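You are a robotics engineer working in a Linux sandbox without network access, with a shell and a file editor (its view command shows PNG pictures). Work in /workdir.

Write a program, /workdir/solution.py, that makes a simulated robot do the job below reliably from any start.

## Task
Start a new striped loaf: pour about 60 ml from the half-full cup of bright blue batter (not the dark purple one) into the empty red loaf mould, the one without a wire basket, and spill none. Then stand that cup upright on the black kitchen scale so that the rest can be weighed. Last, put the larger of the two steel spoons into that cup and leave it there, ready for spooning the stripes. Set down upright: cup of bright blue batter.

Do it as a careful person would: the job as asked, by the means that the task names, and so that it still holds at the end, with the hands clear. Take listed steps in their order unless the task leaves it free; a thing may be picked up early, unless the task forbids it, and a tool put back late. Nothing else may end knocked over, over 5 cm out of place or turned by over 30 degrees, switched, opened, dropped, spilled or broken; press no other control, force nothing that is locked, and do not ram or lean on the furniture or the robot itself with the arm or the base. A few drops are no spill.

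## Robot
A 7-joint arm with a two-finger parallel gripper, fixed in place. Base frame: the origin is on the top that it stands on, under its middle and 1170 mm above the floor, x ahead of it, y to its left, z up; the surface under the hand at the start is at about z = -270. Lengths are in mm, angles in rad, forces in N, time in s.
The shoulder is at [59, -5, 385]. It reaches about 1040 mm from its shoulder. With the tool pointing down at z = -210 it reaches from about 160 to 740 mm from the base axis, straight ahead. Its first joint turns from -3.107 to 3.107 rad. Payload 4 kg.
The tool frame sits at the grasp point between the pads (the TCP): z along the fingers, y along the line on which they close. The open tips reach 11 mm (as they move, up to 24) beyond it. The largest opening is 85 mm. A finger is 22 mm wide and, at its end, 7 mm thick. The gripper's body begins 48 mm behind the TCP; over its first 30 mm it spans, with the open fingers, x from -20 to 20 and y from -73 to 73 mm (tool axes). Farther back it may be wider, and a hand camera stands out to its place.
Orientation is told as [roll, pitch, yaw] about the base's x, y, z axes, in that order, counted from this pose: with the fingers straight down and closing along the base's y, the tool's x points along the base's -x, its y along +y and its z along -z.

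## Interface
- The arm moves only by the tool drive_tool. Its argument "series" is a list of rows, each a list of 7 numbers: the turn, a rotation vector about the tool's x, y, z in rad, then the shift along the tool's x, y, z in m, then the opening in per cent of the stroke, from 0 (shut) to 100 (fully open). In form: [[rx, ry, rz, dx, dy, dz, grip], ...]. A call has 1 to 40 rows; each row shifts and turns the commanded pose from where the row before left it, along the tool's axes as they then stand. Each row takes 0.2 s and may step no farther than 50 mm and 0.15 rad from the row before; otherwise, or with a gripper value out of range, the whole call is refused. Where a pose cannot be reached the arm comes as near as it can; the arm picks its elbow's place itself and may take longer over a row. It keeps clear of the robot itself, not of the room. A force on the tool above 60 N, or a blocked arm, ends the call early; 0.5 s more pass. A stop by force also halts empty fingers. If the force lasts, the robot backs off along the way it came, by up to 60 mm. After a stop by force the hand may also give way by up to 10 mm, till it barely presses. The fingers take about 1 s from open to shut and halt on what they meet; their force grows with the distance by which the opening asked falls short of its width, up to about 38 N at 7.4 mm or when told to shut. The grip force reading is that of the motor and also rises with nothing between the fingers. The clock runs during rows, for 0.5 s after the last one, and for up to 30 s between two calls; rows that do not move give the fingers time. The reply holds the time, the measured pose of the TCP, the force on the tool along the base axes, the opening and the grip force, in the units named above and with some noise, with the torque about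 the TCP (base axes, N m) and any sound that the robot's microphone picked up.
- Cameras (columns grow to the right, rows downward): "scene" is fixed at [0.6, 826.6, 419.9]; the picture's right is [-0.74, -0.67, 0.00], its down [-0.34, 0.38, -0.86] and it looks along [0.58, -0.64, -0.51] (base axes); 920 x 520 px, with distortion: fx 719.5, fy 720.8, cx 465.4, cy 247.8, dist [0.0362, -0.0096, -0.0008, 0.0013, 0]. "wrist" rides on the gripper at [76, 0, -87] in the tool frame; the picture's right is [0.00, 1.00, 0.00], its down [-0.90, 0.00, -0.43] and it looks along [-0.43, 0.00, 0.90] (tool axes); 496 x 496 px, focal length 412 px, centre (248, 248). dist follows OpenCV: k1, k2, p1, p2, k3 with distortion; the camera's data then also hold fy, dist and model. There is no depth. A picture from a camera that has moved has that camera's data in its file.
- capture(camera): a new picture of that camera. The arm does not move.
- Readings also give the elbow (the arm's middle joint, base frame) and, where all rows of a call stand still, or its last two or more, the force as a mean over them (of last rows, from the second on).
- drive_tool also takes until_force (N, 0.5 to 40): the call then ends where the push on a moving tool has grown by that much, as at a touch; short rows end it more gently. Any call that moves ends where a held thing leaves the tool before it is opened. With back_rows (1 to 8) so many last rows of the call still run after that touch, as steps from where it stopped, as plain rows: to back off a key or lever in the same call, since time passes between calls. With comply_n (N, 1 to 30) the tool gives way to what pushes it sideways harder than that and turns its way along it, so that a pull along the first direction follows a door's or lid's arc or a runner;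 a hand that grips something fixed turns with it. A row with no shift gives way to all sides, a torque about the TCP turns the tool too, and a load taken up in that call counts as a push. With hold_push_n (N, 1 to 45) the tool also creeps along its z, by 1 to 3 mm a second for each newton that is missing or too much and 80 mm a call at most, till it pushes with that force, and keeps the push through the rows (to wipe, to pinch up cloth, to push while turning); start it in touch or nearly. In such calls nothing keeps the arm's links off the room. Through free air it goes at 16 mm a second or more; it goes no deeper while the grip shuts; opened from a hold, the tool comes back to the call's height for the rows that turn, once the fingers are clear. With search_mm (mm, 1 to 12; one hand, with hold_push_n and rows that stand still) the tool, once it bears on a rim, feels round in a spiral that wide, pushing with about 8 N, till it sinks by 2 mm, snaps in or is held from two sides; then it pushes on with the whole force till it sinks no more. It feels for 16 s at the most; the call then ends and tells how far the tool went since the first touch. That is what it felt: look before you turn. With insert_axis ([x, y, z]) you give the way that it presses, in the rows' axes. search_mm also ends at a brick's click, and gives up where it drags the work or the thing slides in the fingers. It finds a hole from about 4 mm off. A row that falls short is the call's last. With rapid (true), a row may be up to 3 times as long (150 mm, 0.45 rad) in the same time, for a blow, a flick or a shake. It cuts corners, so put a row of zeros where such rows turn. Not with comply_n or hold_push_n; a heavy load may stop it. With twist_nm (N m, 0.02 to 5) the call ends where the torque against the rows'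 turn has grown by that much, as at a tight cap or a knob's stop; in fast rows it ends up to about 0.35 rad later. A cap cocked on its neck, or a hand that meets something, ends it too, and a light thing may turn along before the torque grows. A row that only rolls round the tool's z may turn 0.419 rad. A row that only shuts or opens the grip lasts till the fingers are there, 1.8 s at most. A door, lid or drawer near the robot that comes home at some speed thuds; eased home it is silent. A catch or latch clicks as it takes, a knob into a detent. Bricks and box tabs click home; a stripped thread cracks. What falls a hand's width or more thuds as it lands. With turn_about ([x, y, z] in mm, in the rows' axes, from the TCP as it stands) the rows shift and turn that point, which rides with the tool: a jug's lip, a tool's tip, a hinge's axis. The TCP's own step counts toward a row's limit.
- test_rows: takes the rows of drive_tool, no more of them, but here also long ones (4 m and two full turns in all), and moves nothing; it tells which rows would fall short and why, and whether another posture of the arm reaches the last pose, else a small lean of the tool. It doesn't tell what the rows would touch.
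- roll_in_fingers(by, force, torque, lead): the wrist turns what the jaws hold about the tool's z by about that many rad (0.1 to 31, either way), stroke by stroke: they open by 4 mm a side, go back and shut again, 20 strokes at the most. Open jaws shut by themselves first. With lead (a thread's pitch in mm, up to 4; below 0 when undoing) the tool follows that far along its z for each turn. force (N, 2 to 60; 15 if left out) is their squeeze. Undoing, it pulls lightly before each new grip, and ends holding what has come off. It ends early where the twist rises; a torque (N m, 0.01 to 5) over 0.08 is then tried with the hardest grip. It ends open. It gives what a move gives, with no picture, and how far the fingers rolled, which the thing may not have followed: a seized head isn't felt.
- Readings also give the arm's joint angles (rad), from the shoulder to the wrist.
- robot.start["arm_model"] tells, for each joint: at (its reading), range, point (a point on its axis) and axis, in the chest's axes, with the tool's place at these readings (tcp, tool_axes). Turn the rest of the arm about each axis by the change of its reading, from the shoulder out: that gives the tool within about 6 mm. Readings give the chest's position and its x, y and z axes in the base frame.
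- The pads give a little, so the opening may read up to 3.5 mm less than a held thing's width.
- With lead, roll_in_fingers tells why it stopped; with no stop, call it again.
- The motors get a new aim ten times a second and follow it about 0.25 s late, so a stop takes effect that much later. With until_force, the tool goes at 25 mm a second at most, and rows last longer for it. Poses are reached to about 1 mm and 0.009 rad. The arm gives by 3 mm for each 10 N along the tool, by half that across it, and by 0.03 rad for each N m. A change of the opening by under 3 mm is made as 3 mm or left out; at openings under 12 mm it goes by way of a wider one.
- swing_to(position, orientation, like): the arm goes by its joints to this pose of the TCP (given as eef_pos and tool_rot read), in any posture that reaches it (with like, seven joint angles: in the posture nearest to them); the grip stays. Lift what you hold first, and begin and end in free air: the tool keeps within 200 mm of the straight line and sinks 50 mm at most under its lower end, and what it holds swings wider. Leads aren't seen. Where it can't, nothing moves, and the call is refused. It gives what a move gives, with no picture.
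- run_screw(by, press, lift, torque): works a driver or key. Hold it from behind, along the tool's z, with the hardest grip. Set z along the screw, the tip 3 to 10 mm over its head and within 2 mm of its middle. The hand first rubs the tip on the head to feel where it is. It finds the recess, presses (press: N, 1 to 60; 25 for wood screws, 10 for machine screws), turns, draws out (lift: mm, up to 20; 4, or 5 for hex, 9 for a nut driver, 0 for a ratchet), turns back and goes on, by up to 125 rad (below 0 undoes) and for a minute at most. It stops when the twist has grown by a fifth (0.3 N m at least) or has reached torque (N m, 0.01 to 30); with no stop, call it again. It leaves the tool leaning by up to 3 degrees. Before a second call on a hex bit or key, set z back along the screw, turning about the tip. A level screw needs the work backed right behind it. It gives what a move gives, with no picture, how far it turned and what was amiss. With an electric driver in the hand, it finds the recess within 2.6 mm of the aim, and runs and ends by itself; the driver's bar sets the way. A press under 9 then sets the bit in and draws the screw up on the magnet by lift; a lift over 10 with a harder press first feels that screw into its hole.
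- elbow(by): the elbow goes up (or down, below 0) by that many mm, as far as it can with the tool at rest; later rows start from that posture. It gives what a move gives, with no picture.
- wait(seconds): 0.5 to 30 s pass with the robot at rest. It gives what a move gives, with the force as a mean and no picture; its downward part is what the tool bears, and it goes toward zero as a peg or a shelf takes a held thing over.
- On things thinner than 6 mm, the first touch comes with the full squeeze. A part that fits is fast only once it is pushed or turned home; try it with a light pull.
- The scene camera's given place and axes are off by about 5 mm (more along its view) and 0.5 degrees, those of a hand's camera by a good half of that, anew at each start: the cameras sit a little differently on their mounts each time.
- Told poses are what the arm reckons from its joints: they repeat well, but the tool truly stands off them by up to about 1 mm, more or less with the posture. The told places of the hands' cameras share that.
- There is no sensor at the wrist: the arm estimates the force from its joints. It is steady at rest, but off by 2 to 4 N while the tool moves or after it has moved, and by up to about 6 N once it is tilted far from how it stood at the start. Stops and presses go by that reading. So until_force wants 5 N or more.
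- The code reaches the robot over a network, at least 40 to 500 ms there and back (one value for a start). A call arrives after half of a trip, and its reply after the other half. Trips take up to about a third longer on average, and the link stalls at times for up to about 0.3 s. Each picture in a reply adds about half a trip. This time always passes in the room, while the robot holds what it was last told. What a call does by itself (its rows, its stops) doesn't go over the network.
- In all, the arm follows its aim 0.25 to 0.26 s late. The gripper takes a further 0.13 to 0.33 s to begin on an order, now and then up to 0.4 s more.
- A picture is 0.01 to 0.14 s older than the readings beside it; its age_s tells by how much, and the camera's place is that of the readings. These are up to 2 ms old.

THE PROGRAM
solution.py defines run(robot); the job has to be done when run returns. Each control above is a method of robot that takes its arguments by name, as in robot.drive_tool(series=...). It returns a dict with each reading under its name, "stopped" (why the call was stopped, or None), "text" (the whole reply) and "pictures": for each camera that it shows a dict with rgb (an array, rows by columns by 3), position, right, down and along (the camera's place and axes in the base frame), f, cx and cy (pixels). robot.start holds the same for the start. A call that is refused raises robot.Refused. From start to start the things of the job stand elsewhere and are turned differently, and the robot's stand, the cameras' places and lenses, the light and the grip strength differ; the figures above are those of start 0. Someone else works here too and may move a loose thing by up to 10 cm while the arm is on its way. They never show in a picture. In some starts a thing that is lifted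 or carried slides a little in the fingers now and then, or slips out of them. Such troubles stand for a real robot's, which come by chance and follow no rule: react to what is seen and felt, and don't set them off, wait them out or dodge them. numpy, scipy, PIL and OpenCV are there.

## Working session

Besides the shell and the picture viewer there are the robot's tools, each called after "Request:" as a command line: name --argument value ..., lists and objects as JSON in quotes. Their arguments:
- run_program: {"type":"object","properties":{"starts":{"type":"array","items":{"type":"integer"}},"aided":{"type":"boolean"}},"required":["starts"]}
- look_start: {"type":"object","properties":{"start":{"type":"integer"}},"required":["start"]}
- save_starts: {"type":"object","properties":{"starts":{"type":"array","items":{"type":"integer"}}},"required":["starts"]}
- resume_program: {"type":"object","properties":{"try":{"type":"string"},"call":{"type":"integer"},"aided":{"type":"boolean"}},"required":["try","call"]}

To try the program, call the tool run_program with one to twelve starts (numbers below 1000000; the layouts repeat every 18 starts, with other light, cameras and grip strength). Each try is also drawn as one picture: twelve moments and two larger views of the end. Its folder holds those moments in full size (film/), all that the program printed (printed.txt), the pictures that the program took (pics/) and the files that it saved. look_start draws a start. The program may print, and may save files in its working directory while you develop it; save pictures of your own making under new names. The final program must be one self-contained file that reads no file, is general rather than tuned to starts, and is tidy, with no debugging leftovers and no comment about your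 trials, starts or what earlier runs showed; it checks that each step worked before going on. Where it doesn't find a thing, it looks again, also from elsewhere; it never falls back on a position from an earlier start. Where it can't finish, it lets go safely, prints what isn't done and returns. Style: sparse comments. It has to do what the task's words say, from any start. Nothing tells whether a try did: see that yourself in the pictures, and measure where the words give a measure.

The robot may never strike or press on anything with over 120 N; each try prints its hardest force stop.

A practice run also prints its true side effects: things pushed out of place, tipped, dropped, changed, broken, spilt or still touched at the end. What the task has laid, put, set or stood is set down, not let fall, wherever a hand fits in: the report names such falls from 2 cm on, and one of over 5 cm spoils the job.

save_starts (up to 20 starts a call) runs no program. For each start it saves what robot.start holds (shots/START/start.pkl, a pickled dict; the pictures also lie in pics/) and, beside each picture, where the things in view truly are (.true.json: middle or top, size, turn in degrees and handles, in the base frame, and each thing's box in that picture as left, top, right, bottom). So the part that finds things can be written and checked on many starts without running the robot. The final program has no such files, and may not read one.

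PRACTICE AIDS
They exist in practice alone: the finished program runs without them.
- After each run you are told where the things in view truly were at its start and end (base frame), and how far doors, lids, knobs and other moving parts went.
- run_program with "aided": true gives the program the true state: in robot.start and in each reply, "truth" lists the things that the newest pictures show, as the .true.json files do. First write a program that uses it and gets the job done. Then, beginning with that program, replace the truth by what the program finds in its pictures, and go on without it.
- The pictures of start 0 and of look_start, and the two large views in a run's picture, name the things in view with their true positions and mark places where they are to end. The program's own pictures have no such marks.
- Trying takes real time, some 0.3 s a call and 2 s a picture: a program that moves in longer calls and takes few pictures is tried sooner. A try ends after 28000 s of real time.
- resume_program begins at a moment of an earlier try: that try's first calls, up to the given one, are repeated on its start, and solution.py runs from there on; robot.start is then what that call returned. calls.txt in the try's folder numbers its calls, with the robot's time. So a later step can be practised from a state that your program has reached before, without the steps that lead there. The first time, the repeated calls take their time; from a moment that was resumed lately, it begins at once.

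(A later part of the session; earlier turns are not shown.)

Request:
run_program --starts '[0,10,3,20,22,24,26,29,30,34]' --aided true

```text
start 0: the program ran to its end; ended at 367 s after 173 calls; force stops 0; side effects: none; picture: runs/022_start0/film.png
truly, at the start (base frame, mm): cup of blue batter middle [441.0, 386.0, -220.0], turned -55.0 degrees; empty loaf mould middle [711.0, 326.0, -222.0], turned 172.0 degrees; kitchen scale pan top [420.0, 182.0, -251.0], turned 180.0 degrees; spoon middle [688.0, 529.0, -261.0], turned -154.0 degrees; rainbow soap loaf middle [750.0, 134.0, -218.0]; wire basket middle [752.0, 135.0, -213.0], turned -169.0 degrees; loaf mould middle [750.0, 135.0, -217.0], turned -169.0 degrees; cup of green batter middle [880.0, 10.0, -220.0], turned 180.0 degrees; cup of purple batter middle [780.0, -115.0, -220.0], turned -165.0 degrees; cup of orange batter middle [675.0, -100.0, -220.0], turned 170.0 degrees; alcohol spray trigger middle [454.0, -150.0, -90.0], turned to -0.0 degrees (shut 0.0, open 20.0); cup of yellow batter middle [570.0, -125.0, -220.0], turned -175.0 degrees
truly, at the end (base frame, mm): cup of blue batter middle [419.0, 185.0, -201.0], turned -92.0 degrees; empty loaf mould middle [711.0, 326.0, -222.0], turned 172.0 degrees; kitchen scale pan top [420.0, 182.0, -251.0], turned 180.0 degrees; spoon middle [440.0, 169.0, -169.0], turned 144.0 degrees; lid middle [390.0, 20.0, -161.0], turned 170.0 degrees; kitchen scale middle [420.0, 200.0, -260.0], turned 180.0 degrees; bottle of patchouli oil middle [390.0, 20.0, -213.0], turned 170.0 degrees; kitchen scale tare button middle [365.0, 286.0, -251.0], slid to -0.0 (shut 0.0, open 2.0); teaspoon middle [485.0, 79.0, -263.0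], turned -100.0 degrees; swirl stick middle [275.0, 220.0, -267.0], turned -89.0 degrees; alcohol spray trigger middle [454.0, -150.0, -90.0], turned to -0.0 degrees (shut 0.0, open 20.0); empty mixing cup middle [175.0, 280.0, -220.0], turned 180.0 degrees; alcohol spray middle [428.0, -135.0, -158.0], turned 150.0 degrees; wire basket middle [752.0, 135.0, -213.0], turned -169.0 degrees; rainbow soap loaf middle [750.0, 134.0, -218.0]; loaf mould middle [750.0, 135.0, -217.0], turned -169.0 degrees
truly, parts that move: alcohol spray trigger turns from 0 (shut) to 20 (open) degrees: -0 at the start, -0 to -0 on the way, -0 at the end; kitchen scale tare button slides from 0 (shut) to 2 (open) mm: -0 at the start, -0 to -0 on the way, -0 at the end; microwave door turns from 0 (shut) to 100 (open) degrees: 0 at the start, 0 to 0 on the way, 0 at the end; microwave turntable turns from 0 (shut) to 90 (open) degrees: 0 at the start, 0 to 0 on the way, 0 at the end
V0 213.5
Trying again: the fingers missed the spoon.
done

start 10: the program ran to its end; ended at 186 s after 106 calls; force stops 0; side effects: none; picture: runs/022_start10/film.png
truly, at the start (base frame, mm): cup of blue batter middle [500.0, 370.0, -220.0], turned 180.0 degrees; empty loaf mould middle [733.0, 296.0, -222.0], turned -1.0 degrees; kitchen scale pan top [420.0, 182.0, -251.0], turned 180.0 degrees; spoon middle [592.0, 503.0, -261.0], turned 13.0 degrees; kitchen scale tare button middle [365.0, 286.0, -251.0], slid to -0.0 (shut 0.0, open 2.0); empty mixing cup middle [175.0, 280.0, -220.0], turned 180.0 degrees; swirl stick middle [275.0, 220.0, -267.0], turned -89.0 degrees; kitchen scale middle [420.0, 200.0, -260.0], turned 180.0 degrees; lid middle [390.0, 20.0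, -161.0], turned 170.0 degrees; microwave door middle [16.0, 142.0, -129.0], turned to 0.0 degrees (shut 0.0, open 100.0)
truly, at the end (base frame, mm): cup of blue batter middle [414.0, 178.0, -201.0], turned 143.0 degrees; empty loaf mould middle [733.0, 296.0, -222.0], turned -1.0 degrees; kitchen scale pan top [420.0, 182.0, -251.0], turned 180.0 degrees; spoon middle [441.0, 167.0, -167.0], turned 141.0 degrees; lid middle [390.0, 20.0, -161.0], turned 170.0 degrees; kitchen scale middle [420.0, 200.0, -260.0], turned 180.0 degrees; bottle of patchouli oil middle [390.0, 20.0, -213.0], turned 170.0 degrees; kitchen scale tare button middle [365.0, 286.0, -251.0], slid to -0.0 (shut 0.0, open 2.0); teaspoon middle [485.0, 79.0, -263.0], turned -100.0 degrees; swirl stick middle [275.0, 220.0, -267.0], turned -89.0 degrees; alcohol spray trigger middle [454.0, -150.0, -90.0], turned to -0.0 degrees (shut 0.0, open 20.0); empty mixing cup middle [175.0, 280.0, -220.0], turned 180.0 degrees; alcohol spray middle [428.0, -135.0, -158.0], turned 150.0 degrees; wire basket middle [752.0, 135.0, -213.0], turned -169.0 degrees; rainbow soap loaf middle [750.0, 134.0, -218.0]; kitchen roll middle [280.0, -150.0, -155.0], turned 180.0 degrees
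truly, parts that move: kitchen scale tare button slides from 0 (shut) to 2 (open) mm: -0 at the start, -0 to -0 on the way, -0 at the end; microwave door turns from 0 (shut) to 100 (open) degrees: 0 at the start, 0 to 0 on the way, 0 at the end; microwave turntable turns from 0 (shut) to 90 (open) degrees: 0 at the start, 0 to 0 on the way, 0 at the end; alcohol spray trigger turns from 0 (shut) to 20 (open) degrees: -0 at the start, -0 to -0 on the way, -0 at the end
V0 209.8
done

start 3: the program ran to its end; ended at 189 s after 104 calls; force stops 0; side effects: none; picture: runs/022_start3/film.png
truly, at the start (base frame, mm): cup of blue batter middle [500.0, 370.0, -220.0], turned 180.0 degrees; empty loaf mould middle [719.0, 382.0, -222.0], turned -13.0 degrees; kitchen scale pan top [420.0, 182.0, -251.0], turned 180.0 degrees; spoon middle [631.0, 547.0, -261.0], turned 20.0 degrees; lid middle [390.0, 20.0, -161.0], turned 170.0 degrees; alcohol spray trigger middle [454.0, -150.0, -90.0], turned to -0.0 degrees (shut 0.0, open 20.0); bottle of patchouli oil middle [390.0, 20.0, -213.0], turned 170.0 degrees; teaspoon middle [485.0, 79.0, -263.0], turned -99.0 degrees; kitchen scale middle [420.0, 200.0, -260.0], turned 180.0 degrees; alcohol spray middle [428.0, -135.0, -158.0], turned 150.0 degrees; rainbow soap loaf middle [750.0, 134.0, -218.0]; wire basket middle [752.0, 135.0, -213.0], turned -169.0 degrees; loaf mould middle [750.0, 135.0, -217.0], turned -169.0 degrees; kitchen scale tare button middle [365.0, 286.0, -251.0], slid to -0.0 (shut 0.0, open 2.0); cup of yellow batter middle [570.0, -125.0, -220.0], turned -175.0 degrees; cup of orange batter middle [675.0, -100.0, -220.0], turned 170.0 degrees
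truly, at the end (base frame, mm): cup of blue batter middle [421.0, 184.0, -201.0], turned 139.0 degrees; empty loaf mould middle [721.0, 380.0, -222.0], turned -14.0 degrees; spoon middle [443.0, 167.0, -169.0], turned 143.0 degrees; lid middle [390.0, 20.0, -161.0], turned 170.0 degrees; kitchen scale middle [420.0, 200.0, -260.0], turned 180.0 degrees; bottle of patchouli oil middle [390.0, 20.0, -213.0], turned 170.0 degrees; kitchen scale tare button middle [365.0, 286.0, -251.0], slid to -0.0 (shut 0.0, open 2.0); teaspoon middle [485.0, 79.0, -263.0], turned -100.0 degrees; swirl stick middle [275.0, 220.0, -267.0], turned -89.0 degrees; alcohol spray trigger middle [454.0, -150.0, -90.0], turned to -0.0 degrees (shut 0.0, open 20.0); empty mixing cup middle [175.0, 280.0, -220.0], turned 180.0 degrees; alcohol spray middle [428.0, -135.0, -158.0], turned 150.0 degrees; wire basket middle [752.0, 135.0, -213.0], turned -169.0 degrees; rainbow soap loaf middle [750.0, 134.0, -218.0]; kitchen roll middle [280.0, -150.0, -155.0], turned 180.0 degrees; loaf mould middle [750.0, 135.0, -217.0], turned -169.0 degrees
truly, parts that move: alcohol spray trigger turns from 0 (shut) to 20 (open) degrees: -0 at the start, -0 to -0 on the way, -0 at the end; kitchen scale tare button slides from 0 (shut) to 2 (open) mm: -0 at the start, -0 to -0 on the way, -0 at the end; microwave door turns from 0 (shut) to 100 (open) degrees: 0 at the start, 0 to 0 on the way, 0 at the end; microwave turntable turns from 0 (shut) to 90 (open) degrees: 0 at the start, 0 to 0 on the way, 0 at the end; right bench cupboard door turns from 0 (shut) to 108 (open) degrees: 0 at the start, 0 to 0 on the way, 0 at the end
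V0 212.6
done

start 20: the program ran to its end; ended at 188 s after 105 calls; force stops 0; side effects: none; picture: runs/022_start20/film.png
truly, at the start (base frame, mm): cup of blue batter middle [500.0, 370.0, -220.0], turned 180.0 degrees; empty loaf mould middle [746.0, 334.0, -222.0], turned 171.0 degrees; kitchen scale pan top [420.0, 182.0, -251.0], turned 180.0 degrees; spoon middle [655.0, 520.0, -261.0], turned 16.0 degrees; kitchen scale tare button middle [365.0, 286.0, -251.0], slid to -0.0 (shut 0.0, open 2.0)
truly, at the end (base frame, mm): cup of blue batter middle [420.0, 188.0, -201.0], turned 140.0 degrees; empty loaf mould middle [746.0, 334.0, -222.0], turned 171.0 degrees; kitchen scale pan top [420.0, 182.0, -251.0], turned 180.0 degrees; spoon middle [441.0, 172.0, -169.0], turned 142.0 degrees; lid middle [390.0, 20.0, -161.0], turned 170.0 degrees; kitchen scale middle [420.0, 200.0, -260.0], turned 180.0 degrees; bottle of patchouli oil middle [390.0, 20.0, -213.0], turned 170.0 degrees; kitchen scale tare button middle [365.0, 286.0, -251.0], slid to -0.0 (shut 0.0, open 2.0); teaspoon middle [485.0, 79.0, -263.0], turned -100.0 degrees; swirl stick middle [275.0, 220.0, -267.0], turned -89.0 degrees; alcohol spray trigger middle [454.0, -150.0, -90.0], turned to -0.0 degrees (shut 0.0, open 20.0); empty mixing cup middle [175.0, 280.0, -220.0], turned 180.0 degrees; alcohol spray middle [428.0, -135.0, -158.0], turned 150.0 degrees; wire basket middle [752.0, 135.0, -213.0], turned -169.0 degrees; rainbow soap loaf middle [750.0, 134.0, -218.0]; kitchen roll middle [280.0, -150.0, -155.0], turned 180.0 degrees
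truly, parts that move: kitchen scale tare button slides from 0 (shut) to 2 (open) mm: -0 at the start, -0 to -0 on the way, -0 at the end; microwave door turns from 0 (shut) to 100 (open) degrees: 0 at the start, 0 to 0 on the way, 0 at the end; microwave power dial turns from 0 (shut) to 180 (open) degrees: 180 at the start, 180 to 180 on the way, 180 at the end; microwave timer dial turns from 0 (shut) to 300 (open) degrees: 0 at the start, 0 to 0 on the way, 0 at the end; alcohol spray trigger turns from 0 (shut) to 20 (open) degrees: -0 at the start, -0 to -0 on the way, -0 at the end
V0 209.8
done

start 22: the program ran to its end; ended at 292 s after 128 calls; force stops 0; side effects: none; picture: runs/022_start22/film.png
truly, at the start (base frame, mm): cup of blue batter middle [481.0, 382.0, -220.0], turned -28.0 degrees; empty loaf mould middle [723.0, 317.0, -222.0], turned 8.0 degrees; kitchen scale pan top [420.0, 182.0, -251.0], turned 180.0 degrees; spoon middle [589.0, 546.0, -261.0], turned -13.0 degrees; lid middle [390.0, 20.0, -161.0], turned 170.0 degrees; rainbow soap loaf middle [750.0, 134.0, -218.0]; wire basket middle [752.0, 135.0, -213.0], turned -169.0 degrees; alcohol spray trigger middle [454.0, -150.0, -90.0], turned to -0.0 degrees (shut 0.0, open 20.0); loaf mould middle [750.0, 135.0, -217.0], turned -169.0 degrees; kitchen scale middle [420.0, 200.0, -260.0], turned 180.0 degrees
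truly, at the end (base frame, mm): cup of blue batter middle [423.0, 186.0, -201.0], turned -71.0 degrees; empty loaf mould middle [723.0, 317.0, -222.0], turned 8.0 degrees; kitchen scale pan top [420.0, 182.0, -251.0], turned 180.0 degrees; spoon middle [386.0, 488.0, -261.0], turned 73.0 degrees; kitchen scale tare button middle [365.0, 286.0, -251.0], slid to -0.0 (shut 0.0, open 2.0); empty mixing cup middle [175.0, 280.0, -220.0], turned 180.0 degrees; swirl stick middle [275.0, 220.0, -267.0], turned -89.0 degrees; lid middle [390.0, 20.0, -161.0], turned 170.0 degrees; kitchen scale middle [420.0, 200.0, -260.0], turned 180.0 degrees; bottle of patchouli oil middle [390.0, 20.0, -213.0], turned 170.0 degrees; microwave door middle [16.0, 142.0, -129.0], turned to 0.0 degrees (shut 0.0, open 100.0); teaspoon middle [485.0, 79.0, -263.0], turned -100.0 degrees; kitchen roll middle [280.0, -150.0, -155.0], turned 180.0 degrees; alcohol spray middle [428.0, -135.0, -158.0], turned 150.0 degrees
truly, parts that move: alcohol spray trigger turns from 0 (shut) to 20 (open) degrees: -0 at the start, -0 to -0 on the way, -0 at the end; kitchen scale tare button slides from 0 (shut) to 2 (open) mm: -0 at the start, -0 to -0 on the way, -0 at the end; microwave door turns from 0 (shut) to 100 (open) degrees: 0 at the start, 0 to 0 on the way, 0 at the end; microwave turntable turns from 0 (shut) to 90 (open) degrees: 0 at the start, 0 to 0 on the way, 0 at the end
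V0 215.4
Trying again: the spoon has turned in the fingers.
done

start 24: the program ran to its end; ended at 244 s after 131 calls; force stops 0; side effects: none; picture: runs/022_start24/film.png
truly, at the start (base frame, mm): cup of blue batter middle [469.0, 373.0, -220.0], turned 88.0 degrees; empty loaf mould middle [750.0, 370.0, -222.0], turned 180.0 degrees; kitchen scale pan top [420.0, 182.0, -251.0], turned 180.0 degrees; spoon middle [586.0, 508.0, -261.0], turned 160.0 degrees; empty mixing cup middle [175.0, 280.0, -220.0], turned 180.0 degrees; microwave door middle [16.0, 142.0, -129.0], turned to 0.0 degrees (shut 0.0, open 100.0); kitchen scale tare button middle [365.0, 286.0, -251.0], slid to -0.0 (shut 0.0, open 2.0); swirl stick middle [275.0, 220.0, -267.0], turned -89.0 degrees; sponge middle [10.0, 295.0, -254.0]
truly, at the end (base frame, mm): cup of blue batter middle [422.0, 185.0, -201.0], turned 51.0 degrees; empty loaf mould middle [750.0, 370.0, -222.0], turned 180.0 degrees; kitchen scale pan top [420.0, 182.0, -251.0], turned 180.0 degrees; spoon middle [443.0, 168.0, -169.0], turned 142.0 degrees; lid middle [390.0, 20.0, -161.0], turned 170.0 degrees; kitchen scale middle [420.0, 200.0, -260.0], turned 180.0 degrees; bottle of patchouli oil middle [390.0, 20.0, -213.0], turned 170.0 degrees; kitchen scale tare button middle [365.0, 286.0, -251.0], slid to -0.0 (shut 0.0, open 2.0); teaspoon middle [485.0, 79.0, -263.0], turned -100.0 degrees; swirl stick middle [275.0, 220.0, -267.0], turned -89.0 degrees; alcohol spray trigger middle [454.0, -150.0, -90.0], turned to -0.0 degrees (shut 0.0, open 20.0); empty mixing cup middle [175.0, 280.0, -220.0], turned 180.0 degrees; alcohol spray middle [428.0, -135.0, -158.0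], turned 150.0 degrees; wire basket middle [752.0, 135.0, -213.0], turned -169.0 degrees; rainbow soap loaf middle [750.0, 134.0, -218.0]; kitchen roll middle [280.0, -150.0, -155.0], turned 180.0 degrees
truly, parts that move: microwave door turns from 0 (shut) to 100 (open) degrees: 0 at the start, 0 to 0 on the way, 0 at the end; kitchen scale tare button slides from 0 (shut) to 2 (open) mm: -0 at the start, -0 to -0 on the way, -0 at the end; microwave power dial turns from 0 (shut) to 180 (open) degrees: 180 at the start, 180 to 180 on the way, 180 at the end; microwave timer dial turns from 0 (shut) to 300 (open) degrees: 0 at the start, 0 to 0 on the way, 0 at the end; alcohol spray trigger turns from 0 (shut) to 20 (open) degrees: -0 at the start, -0 to -0 on the way, -0 at the end
V0 211.6
done

start 26: the program ran to its end; ended at 285 s after 163 calls; force stops 0; side effects: none; picture: runs/022_start26/film.png
truly, at the start (base frame, mm): cup of blue batter middle [456.0, 434.0, -220.0], turned -147.0 degrees; empty loaf mould middle [700.0, 420.0, -222.0], turned 180.0 degrees; kitchen scale pan top [370.0, 232.0, -251.0], turned 180.0 degrees; spoon middle [447.0, 564.0, -261.0], turned 169.0 degrees; kitchen scale tare button middle [315.0, 336.0, -251.0], slid to -0.0 (shut 0.0, open 2.0); empty mixing cup middle [125.0, 330.0, -220.0], turned 180.0 degrees
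truly, at the end (base frame, mm): cup of blue batter middle [370.0, 235.0, -201.0], turned 167.0 degrees; empty loaf mould middle [700.0, 420.0, -222.0], turned 180.0 degrees; kitchen scale pan top [370.0, 232.0, -251.0], turned 180.0 degrees; spoon middle [394.0, 224.0, -169.0], turned 153.0 degrees; lid middle [340.0, 70.0, -161.0], turned 170.0 degrees; kitchen scale middle [370.0, 250.0, -260.0], turned 180.0 degrees; kitchen scale tare button middle [315.0, 336.0, -251.0], slid to -0.0 (shut 0.0, open 2.0); bottle of patchouli oil middle [340.0, 70.0, -213.0], turned 170.0 degrees; teaspoon middle [435.0, 129.0, -263.0], turned -100.0 degrees; swirl stick middle [225.0, 270.0, -267.0], turned -89.0 degrees; alcohol spray trigger middle [404.0, -100.0, -90.0], turned to -0.0 degrees (shut 0.0, open 20.0); empty mixing cup middle [125.0, 330.0, -220.0], turned 180.0 degrees; alcohol spray middle [378.0, -85.0, -158.0], turned 150.0 degrees; wire basket middle [702.0, 185.0, -213.0], turned -169.0 degrees; rainbow soap loaf middle [700.0, 184.0, -218.0]; loaf mould middle [700.0, 185.0, -217.0], turned -169.0 degrees
truly, parts that move: kitchen scale tare button slides from 0 (shut) to 2 (open) mm: -0 at the start, -0 to -0 on the way, -0 at the end; microwave door turns from 0 (shut) to 100 (open) degrees: 0 at the start, 0 to 0 on the way, 0 at the end; alcohol spray trigger turns from 0 (shut) to 20 (open) degrees: -0 at the start, -0 to -0 on the way, -0 at the end; microwave power dial turns from 0 (shut) to 180 (open) degrees: 180 at the start, 180 to 180 on the way, 180 at the end; microwave turntable turns from 0 (shut) to 90 (open) degrees: 0 at the start, 0 to 0 on the way, 0 at the end; microwave timer dial turns from 0 (shut) to 300 (open) degrees: 0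 at the start, 0 to 0 on the way, 0 at the end; top right drawer unit drawer slides from 0 (shut) to 475 (open) mm: 0 at the start, 0 to 0 on the way, 0 at the end
V0 213.5
Trying again: the cup is no longer where it stood.
done

start 29: the program ran to its end; ended at 206 s after 108 calls; force stops 0; side effects: none; picture: runs/022_start29/film.png
truly, at the start (base frame, mm): cup of blue batter middle [332.0, 374.0, -220.0], turned -10.0 degrees; empty loaf mould middle [630.0, 331.0, -222.0], turned 171.0 degrees; kitchen scale pan top [370.0, 182.0, -251.0], turned 180.0 degrees; spoon middle [387.0, 516.0, -261.0], turned -1.0 degrees; empty mixing cup middle [125.0, 280.0, -220.0], turned 180.0 degrees; kitchen scale tare button middle [315.0, 286.0, -251.0], slid to -0.0 (shut 0.0, open 2.0); swirl stick middle [225.0, 220.0, -267.0], turned -89.0 degrees
truly, at the end (base frame, mm): cup of blue batter middle [372.0, 185.0, -201.0], turned -46.0 degrees; empty loaf mould middle [630.0, 331.0, -222.0], turned 171.0 degrees; kitchen scale pan top [370.0, 182.0, -251.0], turned 180.0 degrees; spoon middle [383.0, 160.0, -168.0], turned 114.0 degrees; lid middle [340.0, 20.0, -161.0], turned 170.0 degrees; kitchen scale middle [370.0, 200.0, -260.0], turned 180.0 degrees; bottle of patchouli oil middle [340.0, 20.0, -213.0], turned 170.0 degrees; kitchen scale tare button middle [315.0, 286.0, -251.0], slid to -0.0 (shut 0.0, open 2.0); teaspoon middle [435.0, 79.0, -263.0], turned -100.0 degrees; swirl stick middle [225.0, 220.0, -267.0], turned -89.0 degrees; alcohol spray trigger middle [404.0, -150.0, -90.0], turned to -0.0 degrees (shut 0.0, open 20.0); empty mixing cup middle [125.0, 280.0, -220.0], turned 180.0 degrees; alcohol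 spray middle [378.0, -135.0, -158.0], turned 150.0 degrees; kitchen roll middle [230.0, -150.0, -155.0], turned 180.0 degrees; wire basket middle [702.0, 135.0, -213.0], turned -169.0 degrees; rainbow soap loaf middle [700.0, 134.0, -218.0]
truly, parts that move: kitchen scale tare button slides from 0 (shut) to 2 (open) mm: -0 at the start, -0 to -0 on the way, -0 at the end; microwave door turns from 0 (shut) to 100 (open) degrees: 0 at the start, 0 to 0 on the way, 0 at the end; alcohol spray trigger turns from 0 (shut) to 20 (open) degrees: -0 at the start, -0 to -0 on the way, -0 at the end
V0 212.6
done

start 30: the program ran to its end; ended at 189 s after 110 calls; force stops 0; side effects: none; picture: runs/022_start30/film.png
truly, at the start (base frame, mm): cup of blue batter middle [387.0, 384.0, -220.0], turned -157.0 degrees; empty loaf mould middle [723.0, 378.0, -222.0], turned -17.0 degrees; kitchen scale pan top [420.0, 182.0, -251.0], turned 180.0 degrees; spoon middle [541.0, 535.0, -261.0], turned -2.0 degrees; lid middle [390.0, 20.0, -161.0], turned 170.0 degrees; alcohol spray trigger middle [454.0, -150.0, -90.0], turned to -0.0 degrees (shut 0.0, open 20.0); bottle of patchouli oil middle [390.0, 20.0, -213.0], turned 170.0 degrees; teaspoon middle [485.0, 79.0, -263.0], turned -99.0 degrees; alcohol spray middle [428.0, -135.0, -158.0], turned 150.0 degrees; rainbow soap loaf middle [750.0, 134.0, -218.0]; wire basket middle [752.0, 135.0, -213.0], turned -169.0 degrees; kitchen scale middle [420.0, 200.0, -260.0], turned 180.0 degrees
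truly, at the end (base frame, mm): cup of blue batter middle [421.0, 188.0, -201.0], turned 154.0 degrees; empty loaf mould middle [723.0, 378.0, -222.0], turned -17.0 degrees; kitchen scale pan top [420.0, 182.0, -251.0], turned 180.0 degrees; spoon middle [425.0, 160.0, -168.0], turned 98.0 degrees; lid middle [390.0, 20.0, -161.0], turned 170.0 degrees; kitchen scale middle [420.0, 200.0, -260.0], turned 180.0 degrees; bottle of patchouli oil middle [390.0, 20.0, -213.0], turned 170.0 degrees; kitchen scale tare button middle [365.0, 286.0, -251.0], slid to -0.0 (shut 0.0, open 2.0); teaspoon middle [485.0, 79.0, -263.0], turned -100.0 degrees; swirl stick middle [275.0, 220.0, -267.0], turned -89.0 degrees; alcohol spray trigger middle [454.0, -150.0, -90.0], turned to -0.0 degrees (shut 0.0, open 20.0); empty mixing cup middle [175.0, 280.0, -220.0], turned 180.0 degrees; alcohol spray middle [428.0, -135.0, -158.0], turned 150.0 degrees; kitchen roll middle [280.0, -150.0, -155.0], turned 180.0 degrees; wire basket middle [752.0, 135.0, -213.0], turned -169.0 degrees; rainbow soap loaf middle [750.0, 134.0, -218.0]
truly, parts that move: alcohol spray trigger turns from 0 (shut) to 20 (open) degrees: -0 at the start, -0 to -0 on the way, -0 at the end; kitchen scale tare button slides from 0 (shut) to 2 (open) mm: -0 at the start, -0 to -0 on the way, -0 at the end; microwave door turns from 0 (shut) to 100 (open) degrees: 0 at the start, 0 to 0 on the way, 0 at the end
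V0 212.6
done

start 34: the program ran to its end; ended at 256 s after 129 calls; force stops 0; side effects: none; picture: runs/022_start34/film.png
truly, at the start (base frame, mm): cup of blue batter middle [325.0, 376.0, -220.0], turned -165.0 degrees; empty loaf mould middle [684.0, 347.0, -222.0], turned 14.0 degrees; kitchen scale pan top [370.0, 182.0, -251.0], turned 180.0 degrees; spoon middle [663.0, 512.0, -261.0], turned -161.0 degrees; kitchen scale tare button middle [315.0, 286.0, -251.0], slid to -0.0 (shut 0.0, open 2.0); empty mixing cup middle [125.0, 280.0, -220.0], turned 180.0 degrees; swirl stick middle [225.0, 220.0, -267.0], turned -89.0 degrees; kitchen scale middle [370.0, 200.0, -260.0], turned 180.0 degrees; lid middle [340.0, 20.0, -161.0], turned 170.0 degrees
truly, at the end (base frame, mm): cup of blue batter middle [369.0, 182.0, -201.0], turned 164.0 degrees; empty loaf mould middle [684.0, 347.0, -222.0], turned 14.0 degrees; kitchen scale pan top [370.0, 182.0, -251.0], turned 180.0 degrees; spoon middle [391.0, 166.0, -169.0], turned 146.0 degrees; lid middle [340.0, 20.0, -161.0], turned 170.0 degrees; kitchen scale middle [370.0, 200.0, -260.0], turned 180.0 degrees; bottle of patchouli oil middle [340.0, 20.0, -213.0], turned 170.0 degrees; kitchen scale tare button middle [315.0, 286.0, -251.0], slid to -0.0 (shut 0.0, open 2.0); teaspoon middle [435.0, 79.0, -263.0], turned -100.0 degrees; swirl stick middle [225.0, 220.0, -267.0], turned -89.0 degrees; empty mixing cup middle [125.0, 280.0, -220.0], turned 180.0 degrees; alcohol spray middle [378.0, -135.0, -158.0], turned 150.0 degrees; wire basket middle [702.0, 135.0, -213.0], turned -169.0 degrees; rainbow soap loaf middle [700.0, 134.0, -218.0]; kitchen roll middle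 [230.0, -150.0, -155.0], turned 180.0 degrees; loaf mould middle [700.0, 135.0, -217.0], turned -169.0 degrees
truly, parts that move: kitchen scale tare button slides from 0 (shut) to 2 (open) mm: -0 at the start, -0 to -0 on the way, -0 at the end; microwave door turns from 0 (shut) to 100 (open) degrees: 0 at the start, 0 to 0 on the way, 0 at the end; microwave turntable turns from 0 (shut) to 90 (open) degrees: 0 at the start, 0 to 0 on the way, 0 at the end; alcohol spray trigger turns from 0 (shut) to 20 (open) degrees: -0 at the start, -0 to -0 on the way, -0 at the end
V0 215.4
done
```

```bash
cd /workdir && ls && wc -l src/*.py dev/log.py dev/e15.py && cat src/f_run.py dev/e15.py dev/log.py
```

```text
build.sh
dev
old
pics
runs
shots
solution.py
src
start0
  137 src/a_kin.py
  172 src/b_arm.py
  174 src/c_see.py
   94 src/d_cup.py
   56 src/d_spoon.py
   45 src/e1_bench.py
  159 src/e2_cup.py
  166 src/e3_spoon.py
   56 src/f_run.py
   54 dev/log.py
   10 dev/e15.py
 1123 total


TILT, TILT_FILL, ML_PER_DEGREE = 94.5, 212.5, 4.7


class Job:
    def __init__(self, robot):
        self.arm = Arm(robot)
        self.bench = Bench(self.arm)
        self.cup = Cup(self.bench)
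        self.spoon = Spoon(self.bench, self.cup)
        self.poured = False
        self.undone = ["pour the batter", "stand the cup on the scale", "put the spoon in the cup"]

    def let_go(self):
        for thing in (self.cup, self.spoon):
            if thing.held:
                return thing.let_go()
        self.arm.opening = 85.0
        self.arm.move(np.r_[self.arm.p[:2], max(self.arm.p[2], -70)])

    def attempt(self, step, tries):
        for _ in range(tries):
            try:
                return step()
            except Setback as setback:
                print(f"Trying again: {setback}.")
                self.let_go()
        raise Trouble("it went wrong too often")

    def pour_and_weigh(self):
        cup = self.cup
        cup.take()
        if not self.poured:
            cup.bring_to_mould()
            self.poured = True
            cup.pour(TILT + np.clip((TILT_FILL - cup.filled) / ML_PER_DEGREE, -12, 12))
        cup.stand(self.bench.pan())
        cup.locate()
        if np.linalg.norm(cup.rim - self.bench.pan()) > 15:
            raise Setback("the cup is not on the pan")

    def put_spoon(self):
        if self.spoon.near is not None and handle_score(self.cup.locate(), self.cup.rim) > 0.42:
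            return
        self.spoon.take()
        self.spoon.put_in_cup()
        if handle_score(self.spoon.sight_cup(0.5), self.cup.rim) < 0.42:
            raise Setback("the spoon is not in the cup")

    def work(self):
        self.arm.get_ready()
        self.bench.survey()
        self.attempt(self.pour_and_weigh, 5)
        AFTER_POUR(self)
        self.attempt(self.put_spoon, 8)
def SPY(c):
    c.arm.look();c.arm.look('scene')
def AFTER_POUR(j):
    m=j.bench.mould;n=m.yaw+np.pi*(np.cos(m.yaw)<0)
    j.arm.peer(m.middle-50*heading(n)-40*UP,n,380)
    print('V0',round(j.cup.filled,1))
def run(robot):
    j=Job(robot);j.arm.look('scene')
    try:j.work();print('done')
    except Trouble as e:print('FAILED',e)


import pickle as _pk, sys as _sys
np.set_printoptions(precision=2,suppress=True,linewidth=170)
_N=[0];_LAST={}
class _Spy:
    def __init__(s,robot):s._r=robot
    def __getattr__(s,k):return getattr(s._r,k)
    def capture(s,camera):
        r=s._r.capture(camera=camera);_LAST['r']=r;return r
_init=Arm.__init__
def _init2(self,robot):_init(self,_Spy(robot))
Arm.__init__=_init2
_look=Arm.look
def _who(k):
    f=_sys._getframe(k);out=[]
    while f and f.f_code.co_name!='run':
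        if f.f_code.co_name not in('peer','views','follow','move','glide','swing','go','<genexpr>'):out.append(f.f_code.co_name)
        f=f.f_back
    return '.'.join(out[:2][::-1]) or 'run'
def note(*a):open('moves.txt','a').write('# '+' '.join(str(x) for x in a)+'\n')
def _look2(self,camera='wrist'):
    v=_look(self,camera);r=_LAST['r']
    name=f'{_N[0]:02d}_{_who(2)}_{camera[0]}';_N[0]+=1;note(name)
    _pk.dump(dict(pic=r['pictures'][camera],p=self.p,R=self.R,q=self.q,truth=r.get('truth'),gap=self.gap,mount=self.mount),open(name+'.pkl','wb'))
    return v
Arm.look=_look2
_read=Arm.read
def _read2(self,r):
    _read(self,r);self.reply=r
    extra=[l for l in r.get('text','').split('\n') if any(w in l for w in('sound','leant','short','heard','thud'))]
    open('moves.txt','a').write(f"{r['clock']} {_who(2)} {self.p.round(1)} q{self.q} F{self.force} gap {self.gap} {self.squeeze} {self.stopped or ''} {extra or ''}\n")
Arm.read=_read2
def _spy(name):
    f=globals()[name]
    def g(*a,**k):
        o=f(*a,**k)
        note(name,*[(x.middle,round(np.degrees(x.yaw),1)) if isinstance(x,Box) else np.round(x,2) for x in (o if isinstance(o,tuple) else [o])]);return o
    globals()[name]=g
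for _n in('find_mount','find_mould','find_scale','find_cup','find_spoon','track_rim','handle_score'):_spy(_n)
_CALLS=[0]
def _getattr(s,k):
    a=getattr(s._r,k)
    if k in('drive_tool','swing_to','elbow','wait','test_rows'):
        def f(*x,**y):_CALLS[0]+=1;return a(*x,**y)
        return f
    return a
_Spy.__getattr__=_getattr
def _cap(s,camera):
    _CALLS[0]+=1;r=s._r.capture(camera=camera);_LAST['r']=r;return r
_Spy.capture=_cap
_fs=fit_spoon
def fit_spoon(*a):
    o=_fs(*a);note('fit_spoon',o[0][0].round(1),Rotation.from_matrix(o[0][1]).as_euler('xyz',degrees=True).round(1),round(o[1],2));return o
```

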